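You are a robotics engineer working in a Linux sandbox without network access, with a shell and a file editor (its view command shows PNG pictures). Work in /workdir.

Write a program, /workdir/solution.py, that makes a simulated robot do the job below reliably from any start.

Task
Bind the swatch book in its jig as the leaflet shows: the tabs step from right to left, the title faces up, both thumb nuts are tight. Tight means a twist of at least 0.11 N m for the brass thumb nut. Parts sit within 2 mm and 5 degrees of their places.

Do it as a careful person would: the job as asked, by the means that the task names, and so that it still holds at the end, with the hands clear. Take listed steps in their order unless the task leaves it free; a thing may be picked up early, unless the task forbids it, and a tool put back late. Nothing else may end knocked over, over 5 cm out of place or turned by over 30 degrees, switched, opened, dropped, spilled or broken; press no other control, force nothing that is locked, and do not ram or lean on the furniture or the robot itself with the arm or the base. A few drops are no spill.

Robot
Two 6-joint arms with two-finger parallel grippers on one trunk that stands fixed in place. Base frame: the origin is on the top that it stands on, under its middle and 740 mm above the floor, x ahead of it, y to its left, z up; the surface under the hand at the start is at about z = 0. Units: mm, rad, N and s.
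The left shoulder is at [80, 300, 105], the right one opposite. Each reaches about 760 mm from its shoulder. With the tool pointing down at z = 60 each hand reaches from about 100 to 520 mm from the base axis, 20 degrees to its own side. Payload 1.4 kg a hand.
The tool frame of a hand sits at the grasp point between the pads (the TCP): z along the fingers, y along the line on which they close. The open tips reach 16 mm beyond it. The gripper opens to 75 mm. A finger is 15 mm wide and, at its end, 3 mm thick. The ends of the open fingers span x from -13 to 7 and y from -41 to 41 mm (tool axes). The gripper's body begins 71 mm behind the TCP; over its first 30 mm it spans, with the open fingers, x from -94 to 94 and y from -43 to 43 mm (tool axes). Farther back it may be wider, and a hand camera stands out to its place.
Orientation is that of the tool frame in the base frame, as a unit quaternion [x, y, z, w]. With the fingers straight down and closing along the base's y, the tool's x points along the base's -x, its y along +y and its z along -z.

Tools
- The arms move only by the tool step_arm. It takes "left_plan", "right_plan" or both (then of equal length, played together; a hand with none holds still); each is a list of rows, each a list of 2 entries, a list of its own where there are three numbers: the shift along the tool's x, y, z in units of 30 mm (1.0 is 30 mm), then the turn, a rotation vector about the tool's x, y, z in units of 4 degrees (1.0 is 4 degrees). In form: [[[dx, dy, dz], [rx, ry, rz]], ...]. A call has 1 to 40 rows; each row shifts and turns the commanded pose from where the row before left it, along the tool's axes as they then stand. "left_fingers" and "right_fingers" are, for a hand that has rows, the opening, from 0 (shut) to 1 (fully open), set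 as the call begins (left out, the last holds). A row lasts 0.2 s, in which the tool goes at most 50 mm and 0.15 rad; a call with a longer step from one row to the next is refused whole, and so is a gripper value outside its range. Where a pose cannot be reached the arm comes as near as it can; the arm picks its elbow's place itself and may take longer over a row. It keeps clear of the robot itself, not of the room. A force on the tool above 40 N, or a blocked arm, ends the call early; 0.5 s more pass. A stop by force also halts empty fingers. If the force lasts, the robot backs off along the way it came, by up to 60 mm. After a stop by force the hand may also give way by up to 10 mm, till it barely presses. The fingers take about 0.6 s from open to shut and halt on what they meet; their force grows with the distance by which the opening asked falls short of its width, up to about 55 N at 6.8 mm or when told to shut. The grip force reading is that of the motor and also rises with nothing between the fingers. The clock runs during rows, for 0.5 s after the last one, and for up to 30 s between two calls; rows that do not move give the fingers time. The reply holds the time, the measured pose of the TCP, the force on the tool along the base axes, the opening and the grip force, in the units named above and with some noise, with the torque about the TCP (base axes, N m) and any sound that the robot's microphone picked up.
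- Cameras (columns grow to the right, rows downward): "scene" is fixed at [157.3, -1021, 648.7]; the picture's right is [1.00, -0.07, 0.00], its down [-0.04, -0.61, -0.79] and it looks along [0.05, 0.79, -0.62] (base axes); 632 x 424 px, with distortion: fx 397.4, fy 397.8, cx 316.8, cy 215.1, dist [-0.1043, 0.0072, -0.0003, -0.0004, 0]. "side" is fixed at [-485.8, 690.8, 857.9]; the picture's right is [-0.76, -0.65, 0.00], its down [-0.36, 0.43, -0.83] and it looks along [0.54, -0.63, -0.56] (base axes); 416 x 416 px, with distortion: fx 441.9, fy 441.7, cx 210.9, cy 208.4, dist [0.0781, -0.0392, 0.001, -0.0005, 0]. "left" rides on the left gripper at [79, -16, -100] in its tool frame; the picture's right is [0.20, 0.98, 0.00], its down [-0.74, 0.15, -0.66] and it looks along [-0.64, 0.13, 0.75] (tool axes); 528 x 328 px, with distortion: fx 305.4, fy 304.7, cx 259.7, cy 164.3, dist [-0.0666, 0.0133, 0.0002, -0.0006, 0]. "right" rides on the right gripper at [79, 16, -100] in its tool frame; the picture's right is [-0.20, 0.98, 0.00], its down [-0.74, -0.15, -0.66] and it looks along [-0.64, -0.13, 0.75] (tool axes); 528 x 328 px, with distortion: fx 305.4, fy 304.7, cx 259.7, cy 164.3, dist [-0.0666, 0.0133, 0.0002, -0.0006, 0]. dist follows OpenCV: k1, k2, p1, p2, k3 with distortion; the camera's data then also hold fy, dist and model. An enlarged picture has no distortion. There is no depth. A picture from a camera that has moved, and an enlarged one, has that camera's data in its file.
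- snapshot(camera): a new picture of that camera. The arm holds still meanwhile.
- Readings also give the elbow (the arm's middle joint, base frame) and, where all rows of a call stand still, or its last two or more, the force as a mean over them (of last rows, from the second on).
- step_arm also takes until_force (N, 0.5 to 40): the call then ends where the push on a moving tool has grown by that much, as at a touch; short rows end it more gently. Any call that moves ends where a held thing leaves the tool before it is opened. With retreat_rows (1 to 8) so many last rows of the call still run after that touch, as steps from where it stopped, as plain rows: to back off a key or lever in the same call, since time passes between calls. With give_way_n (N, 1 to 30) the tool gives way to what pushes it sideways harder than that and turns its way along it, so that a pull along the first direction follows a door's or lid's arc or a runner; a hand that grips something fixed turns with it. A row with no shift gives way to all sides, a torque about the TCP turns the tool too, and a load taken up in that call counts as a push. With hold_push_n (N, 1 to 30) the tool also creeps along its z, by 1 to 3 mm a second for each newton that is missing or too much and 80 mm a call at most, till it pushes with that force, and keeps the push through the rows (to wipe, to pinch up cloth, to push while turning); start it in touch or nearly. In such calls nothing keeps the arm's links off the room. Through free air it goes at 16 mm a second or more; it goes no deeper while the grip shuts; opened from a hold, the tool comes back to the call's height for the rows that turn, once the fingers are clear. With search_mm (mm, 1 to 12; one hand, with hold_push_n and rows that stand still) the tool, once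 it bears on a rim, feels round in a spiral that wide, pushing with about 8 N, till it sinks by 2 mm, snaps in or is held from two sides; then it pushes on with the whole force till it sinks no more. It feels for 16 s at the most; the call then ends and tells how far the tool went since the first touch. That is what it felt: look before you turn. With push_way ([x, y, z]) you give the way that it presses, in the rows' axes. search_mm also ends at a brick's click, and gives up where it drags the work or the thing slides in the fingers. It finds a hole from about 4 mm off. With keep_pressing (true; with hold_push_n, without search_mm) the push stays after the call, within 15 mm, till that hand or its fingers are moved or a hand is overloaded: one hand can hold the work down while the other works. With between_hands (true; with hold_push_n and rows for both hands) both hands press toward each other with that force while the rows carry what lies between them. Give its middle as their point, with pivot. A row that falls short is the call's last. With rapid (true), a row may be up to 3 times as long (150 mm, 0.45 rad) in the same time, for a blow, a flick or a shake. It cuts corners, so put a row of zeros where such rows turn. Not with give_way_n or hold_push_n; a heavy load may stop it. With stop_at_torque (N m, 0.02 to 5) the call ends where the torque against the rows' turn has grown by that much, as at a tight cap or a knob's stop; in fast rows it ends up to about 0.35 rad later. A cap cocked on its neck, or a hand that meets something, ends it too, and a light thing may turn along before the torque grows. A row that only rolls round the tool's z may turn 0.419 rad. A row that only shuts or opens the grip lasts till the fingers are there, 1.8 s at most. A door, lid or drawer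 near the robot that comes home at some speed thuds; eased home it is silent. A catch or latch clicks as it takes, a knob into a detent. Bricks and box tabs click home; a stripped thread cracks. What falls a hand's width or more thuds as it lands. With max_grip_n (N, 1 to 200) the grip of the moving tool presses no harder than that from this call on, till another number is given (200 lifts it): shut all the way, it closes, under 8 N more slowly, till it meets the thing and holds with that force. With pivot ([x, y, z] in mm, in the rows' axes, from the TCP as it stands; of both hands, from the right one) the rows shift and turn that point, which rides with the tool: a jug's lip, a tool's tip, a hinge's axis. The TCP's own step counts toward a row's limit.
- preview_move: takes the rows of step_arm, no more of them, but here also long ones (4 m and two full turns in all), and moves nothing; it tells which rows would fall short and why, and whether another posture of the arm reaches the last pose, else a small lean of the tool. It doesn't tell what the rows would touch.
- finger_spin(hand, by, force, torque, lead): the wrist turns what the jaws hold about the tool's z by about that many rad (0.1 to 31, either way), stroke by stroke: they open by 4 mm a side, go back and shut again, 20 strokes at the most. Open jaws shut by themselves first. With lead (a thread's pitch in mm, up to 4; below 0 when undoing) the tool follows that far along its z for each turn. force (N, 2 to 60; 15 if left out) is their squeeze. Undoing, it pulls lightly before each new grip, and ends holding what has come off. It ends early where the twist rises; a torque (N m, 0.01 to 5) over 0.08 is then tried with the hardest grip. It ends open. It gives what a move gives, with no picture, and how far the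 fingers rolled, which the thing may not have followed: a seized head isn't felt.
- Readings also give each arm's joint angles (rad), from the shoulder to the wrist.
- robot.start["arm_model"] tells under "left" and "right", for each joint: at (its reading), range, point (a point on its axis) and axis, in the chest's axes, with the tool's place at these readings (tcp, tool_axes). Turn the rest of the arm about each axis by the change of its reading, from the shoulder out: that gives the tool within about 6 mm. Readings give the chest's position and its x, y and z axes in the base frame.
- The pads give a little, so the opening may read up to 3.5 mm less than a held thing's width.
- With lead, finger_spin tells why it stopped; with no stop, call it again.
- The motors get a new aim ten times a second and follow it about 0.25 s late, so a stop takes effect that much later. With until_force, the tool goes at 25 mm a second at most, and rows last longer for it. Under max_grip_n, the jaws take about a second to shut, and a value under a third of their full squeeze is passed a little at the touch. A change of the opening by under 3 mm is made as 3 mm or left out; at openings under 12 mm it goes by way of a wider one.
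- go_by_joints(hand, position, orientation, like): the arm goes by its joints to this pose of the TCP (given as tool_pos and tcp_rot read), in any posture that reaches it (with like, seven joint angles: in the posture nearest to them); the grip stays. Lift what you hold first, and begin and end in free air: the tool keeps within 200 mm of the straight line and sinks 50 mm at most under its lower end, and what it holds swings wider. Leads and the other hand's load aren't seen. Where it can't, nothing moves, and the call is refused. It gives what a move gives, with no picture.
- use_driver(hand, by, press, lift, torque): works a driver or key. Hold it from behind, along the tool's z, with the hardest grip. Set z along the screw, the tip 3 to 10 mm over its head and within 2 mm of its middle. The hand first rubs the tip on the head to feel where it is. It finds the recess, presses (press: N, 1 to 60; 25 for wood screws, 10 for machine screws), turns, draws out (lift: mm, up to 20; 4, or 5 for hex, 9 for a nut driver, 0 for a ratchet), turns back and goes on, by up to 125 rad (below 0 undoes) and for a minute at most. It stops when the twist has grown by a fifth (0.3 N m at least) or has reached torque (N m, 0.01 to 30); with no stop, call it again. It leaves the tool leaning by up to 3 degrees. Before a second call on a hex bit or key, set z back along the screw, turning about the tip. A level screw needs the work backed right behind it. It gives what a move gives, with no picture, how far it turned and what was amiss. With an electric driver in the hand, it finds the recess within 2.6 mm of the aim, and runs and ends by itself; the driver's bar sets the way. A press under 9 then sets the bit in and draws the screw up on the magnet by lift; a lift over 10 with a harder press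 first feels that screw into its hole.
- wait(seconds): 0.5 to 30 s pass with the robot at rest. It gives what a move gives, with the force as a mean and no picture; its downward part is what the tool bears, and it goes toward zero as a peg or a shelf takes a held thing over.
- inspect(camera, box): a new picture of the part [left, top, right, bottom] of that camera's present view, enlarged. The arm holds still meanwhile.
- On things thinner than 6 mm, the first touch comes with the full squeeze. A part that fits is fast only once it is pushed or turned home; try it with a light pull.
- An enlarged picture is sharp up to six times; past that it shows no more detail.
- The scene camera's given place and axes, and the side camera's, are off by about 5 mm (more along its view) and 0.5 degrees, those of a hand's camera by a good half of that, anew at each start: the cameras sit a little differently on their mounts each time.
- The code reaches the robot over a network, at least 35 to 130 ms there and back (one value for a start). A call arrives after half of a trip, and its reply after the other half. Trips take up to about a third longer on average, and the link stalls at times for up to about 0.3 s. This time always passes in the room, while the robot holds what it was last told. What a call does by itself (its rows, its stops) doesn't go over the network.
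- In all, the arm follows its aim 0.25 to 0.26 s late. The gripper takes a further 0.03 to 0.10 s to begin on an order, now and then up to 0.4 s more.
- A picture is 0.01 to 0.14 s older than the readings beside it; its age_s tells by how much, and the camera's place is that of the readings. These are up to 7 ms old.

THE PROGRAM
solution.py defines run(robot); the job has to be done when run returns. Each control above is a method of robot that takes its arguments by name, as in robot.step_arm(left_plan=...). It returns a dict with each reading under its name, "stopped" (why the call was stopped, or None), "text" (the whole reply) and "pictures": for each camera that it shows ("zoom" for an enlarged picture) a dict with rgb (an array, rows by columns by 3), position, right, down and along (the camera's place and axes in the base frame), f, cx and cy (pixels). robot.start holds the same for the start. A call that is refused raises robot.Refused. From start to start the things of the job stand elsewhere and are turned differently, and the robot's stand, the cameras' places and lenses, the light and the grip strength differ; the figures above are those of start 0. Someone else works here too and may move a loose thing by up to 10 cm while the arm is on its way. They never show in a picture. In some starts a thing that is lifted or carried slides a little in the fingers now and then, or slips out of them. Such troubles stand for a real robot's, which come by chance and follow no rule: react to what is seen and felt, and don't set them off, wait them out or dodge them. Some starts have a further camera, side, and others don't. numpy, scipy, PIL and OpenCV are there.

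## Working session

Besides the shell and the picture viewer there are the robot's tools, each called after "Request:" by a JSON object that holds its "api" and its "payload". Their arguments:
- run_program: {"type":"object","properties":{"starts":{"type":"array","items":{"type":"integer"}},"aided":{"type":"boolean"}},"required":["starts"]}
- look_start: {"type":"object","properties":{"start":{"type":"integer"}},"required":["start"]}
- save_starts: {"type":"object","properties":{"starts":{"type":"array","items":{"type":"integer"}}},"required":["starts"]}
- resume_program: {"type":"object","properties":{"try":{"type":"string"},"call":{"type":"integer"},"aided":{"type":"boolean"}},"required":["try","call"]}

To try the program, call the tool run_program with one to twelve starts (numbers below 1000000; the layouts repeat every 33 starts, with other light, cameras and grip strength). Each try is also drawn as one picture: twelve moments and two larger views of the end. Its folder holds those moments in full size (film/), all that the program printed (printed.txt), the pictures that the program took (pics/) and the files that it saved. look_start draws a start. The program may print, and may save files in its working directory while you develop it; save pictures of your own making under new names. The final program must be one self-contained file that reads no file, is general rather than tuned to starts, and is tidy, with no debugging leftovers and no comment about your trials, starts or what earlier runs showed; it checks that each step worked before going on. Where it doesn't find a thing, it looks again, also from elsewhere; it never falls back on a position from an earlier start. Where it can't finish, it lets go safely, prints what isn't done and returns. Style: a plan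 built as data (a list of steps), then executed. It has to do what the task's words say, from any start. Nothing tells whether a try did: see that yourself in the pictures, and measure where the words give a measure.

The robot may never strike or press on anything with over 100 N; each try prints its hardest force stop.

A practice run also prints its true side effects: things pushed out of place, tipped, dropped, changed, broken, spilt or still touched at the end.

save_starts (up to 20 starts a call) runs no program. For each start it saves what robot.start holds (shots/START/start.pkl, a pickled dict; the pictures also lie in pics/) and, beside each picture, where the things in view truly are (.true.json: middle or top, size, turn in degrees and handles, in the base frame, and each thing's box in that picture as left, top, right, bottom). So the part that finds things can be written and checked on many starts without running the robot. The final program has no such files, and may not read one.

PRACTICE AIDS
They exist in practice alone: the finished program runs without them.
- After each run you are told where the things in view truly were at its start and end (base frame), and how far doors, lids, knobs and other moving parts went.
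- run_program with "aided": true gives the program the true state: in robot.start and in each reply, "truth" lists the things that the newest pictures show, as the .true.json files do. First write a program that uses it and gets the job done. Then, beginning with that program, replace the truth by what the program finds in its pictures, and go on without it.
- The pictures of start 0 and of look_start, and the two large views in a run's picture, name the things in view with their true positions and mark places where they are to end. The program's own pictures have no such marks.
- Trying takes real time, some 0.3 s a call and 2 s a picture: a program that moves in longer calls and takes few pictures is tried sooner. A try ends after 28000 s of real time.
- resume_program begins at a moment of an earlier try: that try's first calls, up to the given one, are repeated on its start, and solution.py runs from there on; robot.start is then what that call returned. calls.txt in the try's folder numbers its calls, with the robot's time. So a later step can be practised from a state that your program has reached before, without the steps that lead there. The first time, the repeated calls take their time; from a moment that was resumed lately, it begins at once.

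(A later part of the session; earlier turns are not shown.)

```bash
cd /workdir && ls src && wc -l src/* && cat src/p1*.py && cat src/p2*.py
```

```text
dbg.py
e0.py
e10.py
e11.py
e12.py
e13.py
e14.py
e15.py
e16.py
e17.py
e18.py
e19.py
e20.py
e21.py
e22.py
e23.py
e24.py
e25.py
e26.py
e27.py
e28.py
e29.py
e6.py
e7.py
e8.py
e9.py
p1.py
p2.py
p3.py
p4.py
p5.py
p6.py
p7.py
p8.py
    43 src/dbg.py
     1 src/e0.py
    29 src/e10.py
    30 src/e11.py
    29 src/e12.py
    27 src/e13.py
    15 src/e14.py
    19 src/e15.py
    14 src/e16.py
    30 src/e17.py
    26 src/e18.py
    20 src/e19.py
     4 src/e20.py
    25 src/e21.py
     6 src/e22.py
     6 src/e23.py
    12 src/e24.py
    24 src/e25.py
    18 src/e26.py
    13 src/e27.py
     5 src/e28.py
    13 src/e29.py
    52 src/e6.py
    68 src/e7.py
     9 src/e8.py
    14 src/e9.py
   137 src/p1.py
   256 src/p2.py
   219 src/p3.py
   184 src/p4.py
   211 src/p5.py
   131 src/p6.py
   418 src/p7.py
    63 src/p8.py
  2171 total
"""Bind the swatch book: nine boards, the front cover, two washers and two thumb nuts go on the jig's posts.

Lengths are in mm and angles in rad. A pose is a 4 x 4 matrix. The frame of a part lies in the middle of its
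underside; a board's x runs along it and its y points to the edge with the holes, as do the jig's.
"""
from collections import namedtuple

import cv2
import numpy as np
from scipy.optimize import nnls
from scipy.spatial.transform import Rotation

# ---------------------------------------------------------------- geometry

DEG = np.pi / 180


def turn(vector):
    return cv2.Rodrigues(np.array(vector, float))[0]


def turn_vector(matrix):
    return Rotation.from_matrix(matrix).as_rotvec()


def pose(axes, position):
    result = np.eye(4)
    result[:3, :3], result[:3, 3] = axes, position
    return result


def shift(x=0.0, y=0.0, z=0.0, yaw=0.0):
    return pose(turn([0, 0, yaw]), (x, y, z))


def nudge(six):
    """The pose of a small shift and turn, given as six numbers."""
    return pose(turn(six[3:]), six[:3])


def offset(place):
    return np.r_[place[:3, 3], turn_vector(place[:3, :3])]


def inv(place):
    return pose(place[:3, :3].T, -place[:3, :3].T @ place[:3, 3])


def carry(place, points):
    return np.asarray(points, float) @ place[:3, :3].T + place[:3, 3]


def yaw_of(place):
    return np.arctan2(place[1, 0], place[0, 0])


def levelled(place, z=None):
    return shift(place[0, 3], place[1, 3], place[2, 3] if z is None else z, yaw_of(place))


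def lean_of(place):
    return np.arccos(np.clip(place[2, 2], -1, 1))


def apart(one, other):
    return np.linalg.norm(one[:2, 3] - other[:2, 3])


def unit(vectors):
    return vectors / (np.linalg.norm(vectors, axis=-1, keepdims=True) + 1e-12)


def box_corners(low, high):
    return np.array([(x, y, z) for x in (low[0], high[0]) for y in (low[1], high[1]) for z in (low[2], high[2])], float)


class Chain:
    """The kinematics of one arm, in the joint angles that it reads."""

    JOINTS = [0, 1, 3, 4, 5, 6]

    def __init__(self, start, side):
        model = start['arm_model'][side]
        chest = pose(np.array(start['chest axes']).T, start['chest position'])
        self.zero = np.array(model['at'])[self.JOINTS]
        self.limits = np.array(model['range'])[self.JOINTS].T
        self.points = carry(chest, np.array(model['point'])[self.JOINTS])
        self.axes = unit(np.array(model['axis'])[self.JOINTS] @ chest[:3, :3].T)
        self.tool = chest @ pose(Rotation.from_matrix(np.array(model['tool_axes']).T).as_matrix(), model['tcp'])
        self.foot = self.points[0, :2]

    def motion(self, q):
        """The tool's pose, and how it shifts and turns with each joint."""
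        axes, points, place = np.empty((6, 3)), np.empty((6, 3)), np.eye(4)
        for i in range(6):
            axes[i], points[i] = place[:3, :3] @ self.axes[i], carry(place, self.points[i])
            bend = turn(self.axes[i] * (q[i] - self.zero[i]))
            place = place @ pose(bend, self.points[i] - bend @ self.points[i])
        place = place @ self.tool
        return place, np.vstack([np.cross(axes, place[:3, 3] - points).T, axes.T])

    def forward(self, q):
        return self.motion(q)[0]

    def inverse(self, targets):
        """The joint angles, elbow up, for one pose of the tool or for many; NaN where the arm is too short."""
        def flat(vectors, outward):
            return (vectors[..., :2] * outward).sum(-1) + 1j * vectors[..., 2]

        def angles(tool):
            centre = (tool @ np.r_[wrist, 1])[..., :3] - (*self.foot, 0)
            outward = unit(centre[..., :2])
            across = np.stack([-outward[..., 1], outward[..., 0], 0 * outward[..., 0]], -1)
            x, z = tool[..., :3, 0], tool[..., :3, 2]
            swing = unit(np.cross(across, z))
            return (flat(centre, outward), np.arctan2(outward[..., 1], outward[..., 0]), np.angle(-flat(swing, outward)),
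                    np.arcsin((z * across).sum(-1)), np.arctan2((x * np.cross(z, swing)).sum(-1), (x * swing).sum(-1)))

        wrist = carry(inv(self.tool), self.points[5] + self.axes[5] * ((self.points[4] - self.points[5]) @ self.axes[5]))
        centre0, *home = angles(self.tool)
        centre, *wanted = angles(targets)
        bearing, pitch, sway, roll = (new - old for new, old in zip(wanted, home))
        shoulder, elbow, hand = flat(self.points[1:4] - (*self.foot, 0), np.array([np.cos(home[0]), np.sin(home[0])]))
        span = centre + (hand - centre0) * np.exp(1j * pitch) - shoulder
        upper, fore = abs(elbow - shoulder), abs(hand - elbow)
        with np.errstate(invalid='ignore'):
            arm = upper * np.exp(1j * (np.angle(span) + np.arccos((upper ** 2 + abs(span) ** 2 - fore ** 2) / (2 * upper * abs(span)))))
            first, second = np.angle(arm / (elbow - shoulder)), np.angle((span - arm) / (hand - elbow))
        signs = np.sign([self.axes[0, 2], 1, 1, 1, self.axes[4] @ np.cross(self.axes[1], self.tool[:3, 2]), self.axes[5] @ self.tool[:3, 2]])
        q = self.zero + signs * np.stack([bearing, -first, first - second, second - pitch, -sway, roll], -1)
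        return (q + np.pi) % (2 * np.pi) - np.pi

    def slack(self, q):
        """How far the joints are from their nearest limit."""
        return np.nan_to_num(np.minimum(q - self.limits[0], self.limits[1] - q).min(-1), nan=-1.0)


# ---------------------------------------------------------------- shapes

BOARD = np.array([150.0, 44.0, 3.0])
HOLES = np.array([[-40.0, 10.0, 0.0], [40.0, 10.0, 0.0]])
HOLE_RADIUS = 3.25
TAB_WIDTH, TAB_DEPTH, TAB_PITCH = 16.0, 12.0, 16.75
WASHER = np.array([22.0, 22.0, 4.0])
NUT = np.array([20.0, 20.0, 12.0])
KNURL = (2.4, 10.8)
POSTS = np.array([[-40.0, 16.0, 51.5], [40.0, 16.0, 51.5]])
POST_TOP = POSTS[0, 2]
BACK_COVER_TOP = 10.5
SLAT_TOP = 12.0
FINGER_END = 16.0


def layer(count):
    """The seat, in the jig's frame, of a board that has so many others between it and the back cover."""
    return shift(0, POSTS[0, 1] - HOLES[0, 1], BACK_COVER_TOP + count * BOARD[2])


def line(start, end, count, trim=0.06):
    """Points on an edge, each with the edge's direction there."""
    start, end = np.array(start, float), np.array(end, float)
    along = np.linspace(trim, 1 - trim, count)[:, None]
    return np.c_[start + along * (end - start), np.tile(unit(end - start), (count, 1))]


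def arc(centre, radius, count, middle=0.0, span=2 * np.pi):
    angle = middle + span * ((np.arange(count) + 0.5) / count - 0.5)
    cos, sin, zero = np.cos(angle), np.sin(angle), np.zeros(count)
    return np.c_[np.array(centre, float) + radius * np.c_[cos, sin, zero], -sin, cos, zero]


def rim(low, high, eye, step):
    """The outline of a flat box: the top edge of each side, or its bottom edge where the eye sees that side."""
    corners = np.array([(low[0], low[1]), (high[0], low[1]), (high[0], high[1]), (low[0], high[1])], float)
    edges = []
    for start, end in zip(corners, np.roll(corners, -1, 0)):
        way = end - start
        z = low[2] if (eye[:2] - start) @ (way[1], -way[0]) > 0 else high[2]
        length = np.linalg.norm(way)
        edges.append(line((*start, z), (*end, z), max(2, int(length / step)), 2.5 / length))
    return np.vstack(edges)


def tab_box(tab):
    return (tab - TAB_WIDTH / 2, -BOARD[1] / 2 - TAB_DEPTH, 0), (tab + TAB_WIDTH / 2, -BOARD[1] / 2, BOARD[2])


def plain_outline(eye):
    """What all boards have in common."""
    return np.vstack([rim(BOARD * (-0.5, -0.5, 0), BOARD * (0.5, 0.5, 1), eye, 4)]
                     + [arc(hole + (0, 0, BOARD[2]), HOLE_RADIUS, 16) for hole in HOLES])


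def board_outline(tab):
    """A board with its tab at that x, or with None the front cover and its title."""
    def outline(eye):
        if tab is None:
            body = rim(BOARD * (-0.5, -0.5, 0), BOARD * (0.5, 0.5, 1), eye, 4)
            body = body[(body[:, 1] > -21.9) | (np.abs(body[:, 0]) > 58)]
            mark = rim((-55.4, -20.85, BOARD[2]), (55.4, -2.6, BOARD[2]), eye, 3)
        else:
            body = plain_outline(eye)
            body = body[(body[:, 1] > -21.9) | (np.abs(body[:, 0] - tab) > TAB_WIDTH / 2 + 1.5)]
            mark = rim(*tab_box(tab), eye, 3)
            mark = mark[mark[:, 1] < -22.1]
        return np.vstack([body, mark])
    return outline


def washer_outline(eye):
    return np.vstack([arc((0, 0, WASHER[2]), WASHER[0] / 2, 40), arc((0, 0, WASHER[2]), 2.9, 20)])


def nut_outline(eye):
    """The nut's silhouette, through the middle of its knurl."""
    facing = np.arctan2(eye[1], eye[0])
    flank = 9.95 * unit(np.cross((0, 0, 1), eye))
    low, high = np.outer(KNURL, (0, 0, 1))
    return np.vstack([arc(low, 9.75, 36, facing, 2.8), arc(high, 9.75, 36, facing + np.pi, 2.8)]
                     + [line(side + low, side + high, 6, 0.15) for side in (flank, -flank)])


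def posts_outline(eye, low=45.0):
    """The silhouettes of the posts from that height up."""
    edges = []
    for foot in POSTS * (1, 1, 0):
        away = foot - eye
        flank = 2.5 * unit(np.cross((0, 0, 1), away))
        edges += [arc(foot + (0, 0, 49.6), 2.5, 16, np.arctan2(away[1], away[0]), 3)]
        edges += [line(foot + side + (0, 0, low), foot + side + (0, 0, 49.4), int(19.5 - low / 4)) for side in (flank, -flank)]
    return np.vstack(edges)


def back_cover_outline(eye):
    return np.vstack([rim((-75, -28, 8), (75, 28, BACK_COVER_TOP), eye, 4), posts_outline(eye, 12)])


def jig_outline(eye):
    """The jig's base and corner blocks, and the posts."""
    edges = [rim((-95, -45, 8), (95, 45, 8), eye, 5), posts_outline(eye, 12)]
    for end in (-1, 1):
        block = rim((75.5, -24, 10.6), (87.6, 24, 10.6), eye, 3)
        edges.append(block[block[:, 0] > 75.6] * (end, 1, 1, end, 1, 1))
        block = rim((40, 28.5, 10.6), (70, 40.5, 10.6), eye, 3)
        edges += [block[block[:, 1] > 28.6] * (end, side, 1, end, side, 1) for side in (-1, 1)]
    edges = np.vstack(edges)
    return edges[edges[:, 2] < 49]


def raised(outline, seat):
    """A board's outline in the jig's frame."""
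    return lambda eye: outline(eye - seat[:3, 3]) + np.r_[seat[:3, 3], 0, 0, 0]


def finger_outline(gap):
    """The ends of both fingers in the tool's frame."""
    one = np.vstack([line((5.83, 2.97, 14), (5.97, 5.69, -2), 12, 0), line((2, 0, 16.26), (-5, 0, 16.26), 6, 0),
                     line((-8.02, 0, 14), (-26.69, 0, -10), 12, 0), line((5.78, 1.4, 16), (5.78, 2.2, 16), 4, 0)])
    one[:, 1] += gap / 2
    return lambda eye: np.vstack([one, one * (1, -1, 1, 1, -1, 1)])


def finger_solids(gap):
    """Convex pieces, in the tool's frame, that cover the fingers and the gripper's body."""
    end = np.array([(6, 0, 16.3), (6, 3, 16), (-7, 0, 16.3), (-7, 3, 16), (6, 0, -3), (6, 6, -3), (-21, 0, -3)], float)
    root = np.array([(6, 0, -3), (6, 6, -3), (-21, 0, -3), (-62, 0, -55), (6, 0, -62), (6, 24, -60), (6, 21, -49),
                     (-62, 14, -62)], float)
    pieces = [(piece + (0, gap / 2, 0)) * (1, side, 1) for piece in (end, root) for side in (-1, 1)]
    return pieces + [box_corners((-90, -45, -75), (8, 45, -68))]


# ---------------------------------------------------------------- pictures and edge fitting

Fit = namedtuple('Fit', 'place change prior spread share count')


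def variances(*sigmas):
    return np.diag(np.square(sigmas))


def camera_of(picture):
    return pose(Rotation.from_matrix(np.c_[picture['right'], picture['down'], picture['along']]).as_matrix(), picture['position'])


class View:
    """One picture with its lens, and a mask of what the hand hides in it."""

    def __init__(self, picture, arm):
        self.arm, self.q = arm, arm.q
        self.image = np.asarray(picture['rgb'], np.float32)
        self.size = np.array(self.image.shape[1::-1])
        self.focal = np.array([picture['f'], picture.get('fy', picture['f'])], float)
        self.centre = np.array([picture['cx'], picture['cy']], float)
        self.lens = np.array(picture.get('dist', np.zeros(5)), float)
        self.hidden = np.zeros(self.image.shape[:2], np.uint8)
        self.hues = 40 * np.log((self.image + 25) / (np.roll(self.image, 1, 2) + 25))

    @property
    def camera(self):
        return self.arm.tool_at(self.q) @ self.arm.mount

    def project(self, points):
        depth = np.maximum(points[..., 2], 1.0)
        x, y = points[..., 0] / depth, points[..., 1] / depth
        square = x * x + y * y
        k1, k2, p1, p2, k3 = self.lens
        bounded = np.minimum(square, 1.5)
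        gain = 1 + bounded * (k1 + bounded * (k2 + bounded * k3))
        return self.centre + self.focal * np.stack([x * gain + 2 * p1 * x * y + p2 * (bounded + 2 * np.minimum(x * x, 1.5)),
                                                    y * gain + 2 * p2 * x * y + p1 * (bounded + 2 * np.minimum(y * y, 1.5))], -1)

    def ground(self, pixels, z):
        """The points at that height of the room that the pixels show."""
        lens = np.array([[self.focal[0], 0, self.centre[0]], [0, self.focal[1], self.centre[1]], [0, 0, 1]])
        flat = cv2.undistortPoints(np.reshape(pixels, (-1, 1, 2)).astype(float), lens, self.lens)[:, 0]
        camera = self.camera
        rays = np.c_[flat, np.ones(len(flat))] @ camera[:3, :3].T
        return camera[:3, 3] + rays * (z - camera[2, 3]) / np.minimum(rays[:, 2:], -0.05)

    def pixels(self, points):
        """Where points of the room show."""
        return self.project(carry(inv(self.camera), points))

    def sample(self, pixels, image=None):
        pixels = np.atleast_3d(pixels.T).T.astype(np.float32)
        return cv2.remap(self.image if image is None else image, pixels[..., 0], pixels[..., 1], cv2.INTER_LINEAR,
                         borderMode=cv2.BORDER_REPLICATE)

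    def shows(self, pixels):
        inside = ((pixels > 2) & (pixels < self.size - 3)).all(-1)
        return inside & (self.sample(pixels, self.hidden).reshape(inside.shape) == 0)

    def hide(self, solids, margin=1.2):
        """Mask convex solids, given by their corners in the camera's frame, with a margin in mm."""
        for corners in solids:
            hull = cv2.convexHull(np.round(np.clip(self.project(corners), -8000, 8000)).astype(np.int32))
            width = 2 + margin * self.focal[0] / max(corners[:, 2].mean(), 100)
            cv2.fillConvexPoly(self.hidden, hull, 255)
            cv2.polylines(self.hidden, [hull], True, 255, int(2 * width))

    def edges_across(self, image, pixels, normals, reach):
        """Along each normal, where the colour steps and how strongly."""
        steps = np.arange(-np.ceil(reach) - 3, np.ceil(reach) + 3.01, 0.5)
        track = pixels[:, None] + steps[None, :, None] * normals[:, None]
        aside = np.c_[-normals[:, 1], normals[:, 0]][:, None]
        profile = sum(self.sample(track + k * aside, image) for k in (-1, 0, 1)) / 3
        taps = np.arange(-4, 5)
        kernel = taps * np.exp(-taps ** 2 / 4.0)
        slope = np.linalg.norm(cv2.filter2D(profile, -1, (2 * kernel / (kernel @ taps)).astype(np.float32)[None]), axis=2)
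        before, here, after = slope[:, 5:-7], slope[:, 6:-6], slope[:, 7:-5]
        peak = (here > before) & (here >= after) & (here > 2.5)
        where = steps[6:-6] + 0.25 * (before - after) / np.minimum(before - 2 * here + after, -1e-6)
        return np.where(peak, where, 1e3), np.where(peak, here, 0)


def fit_outline(view, expected, outline, reaches, doubt, start=None):
    """Move a thing's pose in the camera's frame till its outline lies on the edges that a view shows.

    reaches: how far, in mm, the edges are sought in each round. doubt: the covariance of the expected pose, along
    and about the thing's axes. The result has the new pose, its covariance, and the share and count of the
    outline's visible points that found their edge.
    """
    place, prior = expected if start is None else start, np.linalg.inv(doubt)
    image = view.hues if outline in (nut_outline, posts_outline) else view.image
    for reach in reaches:
        edges = outline(inv(place)[:3, 3])
        edges = edges[view.shows(view.project(carry(place, edges[:, :3])))]
        if len(edges) < 6:
            return Fit(expected, np.zeros(6), doubt, doubt, 0.0, 0)
        model = edges[:, :3]
        points = carry(place, model)
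        pixels = view.project(points)
        way = unit(view.project(points + 0.1 * edges[:, 3:] @ place[:3, :3].T) - pixels)
        normals = np.c_[-way[:, 1], way[:, 0]]
        scale = view.focal[0] / max(np.median(points[:, 2]), 50)
        wide = max(1.5, reach * scale)
        where, strengths = view.edges_across(image, pixels, normals, wide)
        for _ in range(3):
            points = carry(place, model)
            miss = where - ((view.project(points) - pixels) * normals).sum(1)[:, None]
            best = np.arange(len(miss)), np.argmax(np.minimum(strengths, 15) * np.exp(-2 * (miss / wide) ** 2), 1)
            miss = miss[best]
            weight = np.maximum(0, 1 - (miss / wide) ** 2) ** 2 * np.minimum(strengths[best] / 8, 1)
            weight /= 0.6 ** 2 + (0.2 * scale) ** 2 + (0.1 * wide) ** 2
            slope = normals * view.focal / points[:, 2:]
            slope = np.c_[slope, -(slope * points[:, :2]).sum(1) / points[:, 2]] @ place[:3, :3]
            jacobian = np.c_[slope, np.cross(model, slope)]
            weight_sum = prior + jacobian.T @ (jacobian * weight[:, None])
            pull = jacobian.T @ (weight * np.clip(miss, -wide, wide)) - prior @ offset(inv(expected) @ place)
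            place = place @ nudge(np.linalg.solve(weight_sum, pull))
    found = int((np.abs(miss) < max(0.7, 0.3 * scale)).sum())
    return Fit(place, offset(inv(expected) @ place), doubt, np.linalg.inv(weight_sum), found / len(miss), found)
```

```bash
cd /workdir && cat src/p3*.py
```

```text
# ---------------------------------------------------------------- the arm

class Trouble(Exception):
    """A step did not work out."""


class Stopped(Trouble):
    """The robot ended a move early."""


STILL = [[[0, 0, 0], [0, 0, 0]]] * 4
STRAIGHT_ELBOW = 0.42


class Arm:
    """One arm with its camera.

    The joints stop short of their command by a lag that depends on the way they last turned, and read off their
    true angles. Both are learnt during the work: the lag from the readings, the offsets from the pictures.
    """

    def __init__(self, robot, side):
        self.robot, self.side = robot, side
        self.chain = Chain(robot.start, side)
        self.errors = np.zeros(9)
        self.sag = np.zeros(6)
        self.friction = np.array([0.009, 0.018, 0.017, 0.02, 0.015, 0.017])
        self.way = np.ones(6)
        self.command = None
        self.blocked = []
        self.read(robot.start)
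        self.first_picture = robot.start['pictures'][side]
        self.mount = self.given_mount = inv(self.tool) @ camera_of(self.first_picture)
        self.parked = False

    def read(self, reply):
        self.reply = reply
        self.gap = reply[self.side + '_finger_gap']
        self.q = np.array(reply[self.side + '_joint angles'])[Chain.JOINTS]
        self.refine(pose(Rotation.from_quat(reply[self.side + '_tcp_rot']).as_matrix(), reply[self.side + '_tool_pos']), 0.0006)

    def refine(self, reading, doubt):
        """Correct the joint angles, which are good to so many rad, by a reading of the tool's pose."""
        place, jacobian = self.chain.motion(self.q)
        noise = np.repeat([0.1, 0.0007], 3)
        miss = np.r_[reading[:3, 3] - place[:3, 3], turn_vector(reading[:3, :3] @ place[:3, :3].T)] / noise
        jacobian = jacobian / noise[:, None]
        self.q = self.q + np.linalg.solve(jacobian.T @ jacobian + np.eye(6) / doubt ** 2, jacobian.T @ miss)

    def tool_at(self, q):
        return shift(*self.errors[6:]) @ self.chain.forward(q + self.errors[:6])

    @property
    def tool(self):
        return self.tool_at(self.q)

    def solve(self, targets):
        """The joint readings at which the tool truly has a pose."""
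        return self.chain.inverse(shift(*-self.errors[6:]) @ targets) - self.errors[:6]

    def sensitivity(self, q, place):
        """How a fixed thing seems to shift and turn, in its own axes, with each of the arm's errors."""
        jacobian = self.chain.motion(q + self.errors[:6])[1]
        jacobian[:3] += np.cross(jacobian[3:].T, place[:3, 3] - self.tool_at(q)[:3, 3]).T
        return -np.kron(np.eye(2), place[:3, :3].T) @ np.c_[jacobian, np.eye(6, 3)]

    def within_limits(self, q, margin=0.02):
        return np.clip(q, self.chain.limits[0] + margin, self.chain.limits[1] - margin)

    def synchronise(self):
        """Set the commanded pose to where the tool is, so that it is known again."""
        command = self.within_limits(self.q + self.sag)
        place = self.chain.forward(command)
        self.read(self.robot.go_by_joints(hand=self.side, position=place[:3, 3].tolist(),
                                          orientation=Rotation.from_matrix(place[:3, :3]).as_quat().tolist(),
                                          like=list(self.reply[self.side + '_joint angles'])))
        self.command = command

    def play(self, commands, speed=45.0, gap=None, **options):
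        """Run the joint commands, at so many mm a row, and let the arm come to rest."""
        if self.command is None:
            self.synchronise()
        rows, command, last = [], self.command, self.chain.forward(self.command)
        for goal in map(self.within_limits, commands):
            change = goal - command
            strides = np.array([self.chain.motion(command + change * k / 6)[1] @ change for k in range(7)]).reshape(7, 2, 3)
            count = int(1.05 * max((np.linalg.norm(strides, axis=2) / (speed, 0.13)).max(), np.abs(change).max() / 0.13)) + 1
            for k in range(count):
                place = self.chain.forward(command + change * (k + 1) / count)
                step = offset(inv(last) @ place)
                rows.append([(step[:3] / 30).tolist(), (step[3:] / (4 * DEG)).tolist()])
                last = place
            command = goal
        rows += STILL
        if gap is not None:
            options[self.side + '_fingers'] = min(1.0, gap / 75)
        self.command = None
        for k in range(0, len(rows), 40):
            self.read(self.robot.step_arm(**{self.side + '_plan': rows[k:k + 40]}, **options))
            extra = [l for l in self.reply['text'].split('\n') if not l.startswith(('time_s', 'left_', 'right_', 'chest', 'right joints allow', 'left joints allow'))]  # DEBUG
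            if extra: dbg('TEXT', self.side, extra, self.q, command)  # DEBUG
            if self.reply['stopped']:
                raise Stopped(f"the {self.side} arm was stopped: {self.reply['stopped']}")
            if 'out of reach' in self.reply['text']:
                self.blocked.append(self.tool_at(command))
                raise Trouble(f'the {self.side} arm fell short')
        if np.abs(self.q - command).max() > 0.15:
            dbg('ASTRAY', self.side, self.q, command, len(rows))  # DEBUG
            raise Trouble(f'the {self.side} arm did not follow')
        self.command = command

    def go(self, path, free=True, **options):
        """Take the joints through these readings, allowing for their lag, which a move in free air corrects."""
        if np.isnan(path).any():
            raise Trouble(f'the {self.side} arm cannot reach that far')
        self.parked = False
        commands, last = [], self.q
        for q in path:
            change = q - last
            self.way = np.where(np.abs(change) > 0.002, np.sign(change), self.way)
            commands.append(q + self.sag + self.way * self.friction)
            last = q
        self.play(commands, **options)
        if free:
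            miss = np.clip(last - self.q, -0.02, 0.02) * (np.abs(change) > 0.008) * (self.command == commands[-1])
            self.sag = self.sag + 0.5 * miss
            self.friction = self.friction + 0.15 * miss * self.way

    def overhead(self, target, height):
        """Joint readings with the tool at least that high over a pose; it leans outward where it must."""
        lift = max(0, height - target[2, 3])
        for short in np.arange(0, lift + 60, 10):
            q = self.solve(shift(z=lift - short) @ target) - (0, short / 450, 0, 0, 0, 0)
            if q[2] > STRAIGHT_ELBOW:
                break
        return self.within_limits(q, 0.06)

    def travel(self, target, height=90, **options):
        """Up, across in an arc that keeps away from the arm's base, and down to a pose."""
        start, end = self.overhead(self.tool, height), self.overhead(target, height)
        middle = self.tool_at((start + end) / 2)
        outward = middle[:2, 3] - self.chain.foot
        bulge = max(0, 230 - np.linalg.norm(outward)) * min(1, np.abs(end - start).max())
        self.go([start, self.overhead(shift(*bulge * unit(outward)) @ middle, height), end, self.overhead(target, 0)], **options)

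    def settle(self, target, via=()):
        """Come down to a pose from just above it, every joint turning the way it will turn further down."""
        goal = self.solve(target)
        above = self.solve(shift(z=6) @ target)
        way = np.where([0, 1, 1, 1, 0, 0], np.sign(goal - above), 1)
        self.go([*via, above - way * (0.012, 0.006, 0.006, 0.012, 0.012, 0.012), goal], speed=6)

    def line_up(self, path):
        """Come to the start of a path of joint readings, every joint turning the way it will turn along it."""
        self.go([path[0] - 0.012 * np.where(path[2] < path[0] - 0.002, -1, 1), path[0]], speed=6)

    def rise(self, height, speed=12):
        self.go([self.overhead(self.tool, self.tool[2, 3] + height)], speed=speed, free=False)

    def carry_on(self, changes, speed):
        """Turn the joints on from their last command, so that each keeps its lag and the tool its pressure."""
        if self.command is None:
            self.synchronise()
        self.play(self.command + np.atleast_2d(changes), speed)

    def creep(self, target):
        """Get as near to a pose close by as is possible with no joint turning back."""
        weights = np.repeat([1, 150], 3)
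        miss = np.r_[target[:3, 3] - self.tool[:3, 3], turn_vector(target[:3, :3] @ self.tool[:3, :3].T)]
        jacobian = self.chain.motion(self.q + self.errors[:6])[1]
        self.carry_on(self.way * nnls(weights[:, None] * jacobian * self.way, weights * miss)[0], 4)

    def sink(self, target, give=4.0):
        """Go down to a pose in short moves. Where something holds the tool back by so many mm, stop and tell so."""
        held_back = 0.0
        while (height := self.tool[2, 3] - target[2, 3]) > 0.5:
            aim = height - np.clip(0.6 * height, min(height, 2.5), 6)
            self.creep(shift(z=aim) @ target)
            held_back = max(0, held_back + self.tool[2, 3] - target[2, 3] - aim)
            dbg('     sink', aim, self.tool[:3, 3] - target[:3, 3], held_back, self.reply[self.side + '_ft_force'])  # DEBUG
            if held_back > give + (0 if self.reply[self.side + '_ft_force'][2] > 5.5 else 10):
                return False
        return True

    def grip(self, gap):
        self.read(self.robot.step_arm(**{self.side + '_plan': STILL, self.side + '_fingers': gap / 75}))
        if self.reply['stopped']:
            self.command = None

    def masked(self, picture):
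        view = View(picture, self)
        view.hide([carry(inv(self.mount), solid) for solid in finger_solids(self.gap)])
        return view

    def view_of(self, picture):
        self.refine(camera_of(picture) @ inv(self.given_mount), 0.003)
        return self.masked(picture)

    def look(self):
        return self.view_of(self.robot.snapshot(camera=self.side)['pictures'][self.side])

    def zoom(self, point, width):
        """An enlarged picture of so many mm around a point of the room."""
        lens, point = View(self.first_picture, self), carry(inv(self.tool @ self.mount), point)
        size = lens.size * np.clip(lens.focal[0] * width / point[2] / lens.size[0], 1 / 6, 1)
        corner = np.clip(lens.project(point) - size / 2, 0, lens.size - size)
        box = [int(side) for side in np.r_[corner, corner + size]]
        return self.view_of(self.robot.inspect(camera=self.side, box=box)['pictures']['zoom'])

    def find_mount(self, view):
        """Find where the camera truly sits from the fingertips in a view."""
        doubt = variances(4, 4, 4, 0.005, 0.005, 0.005)
        fit = max((fit_outline(view, inv(self.mount) @ shift(x, y, z), finger_outline(self.gap), (3, 1.5, 0.7, 0.5), doubt)
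                   for x in (-6, 0, 6) for y in (-4, 0, 4) for z in (-4, 4)), key=lambda fit: fit.count)
        if fit.share > 0.85:
            self.mount = inv(fit.place)
        return fit.share > 0.85
```

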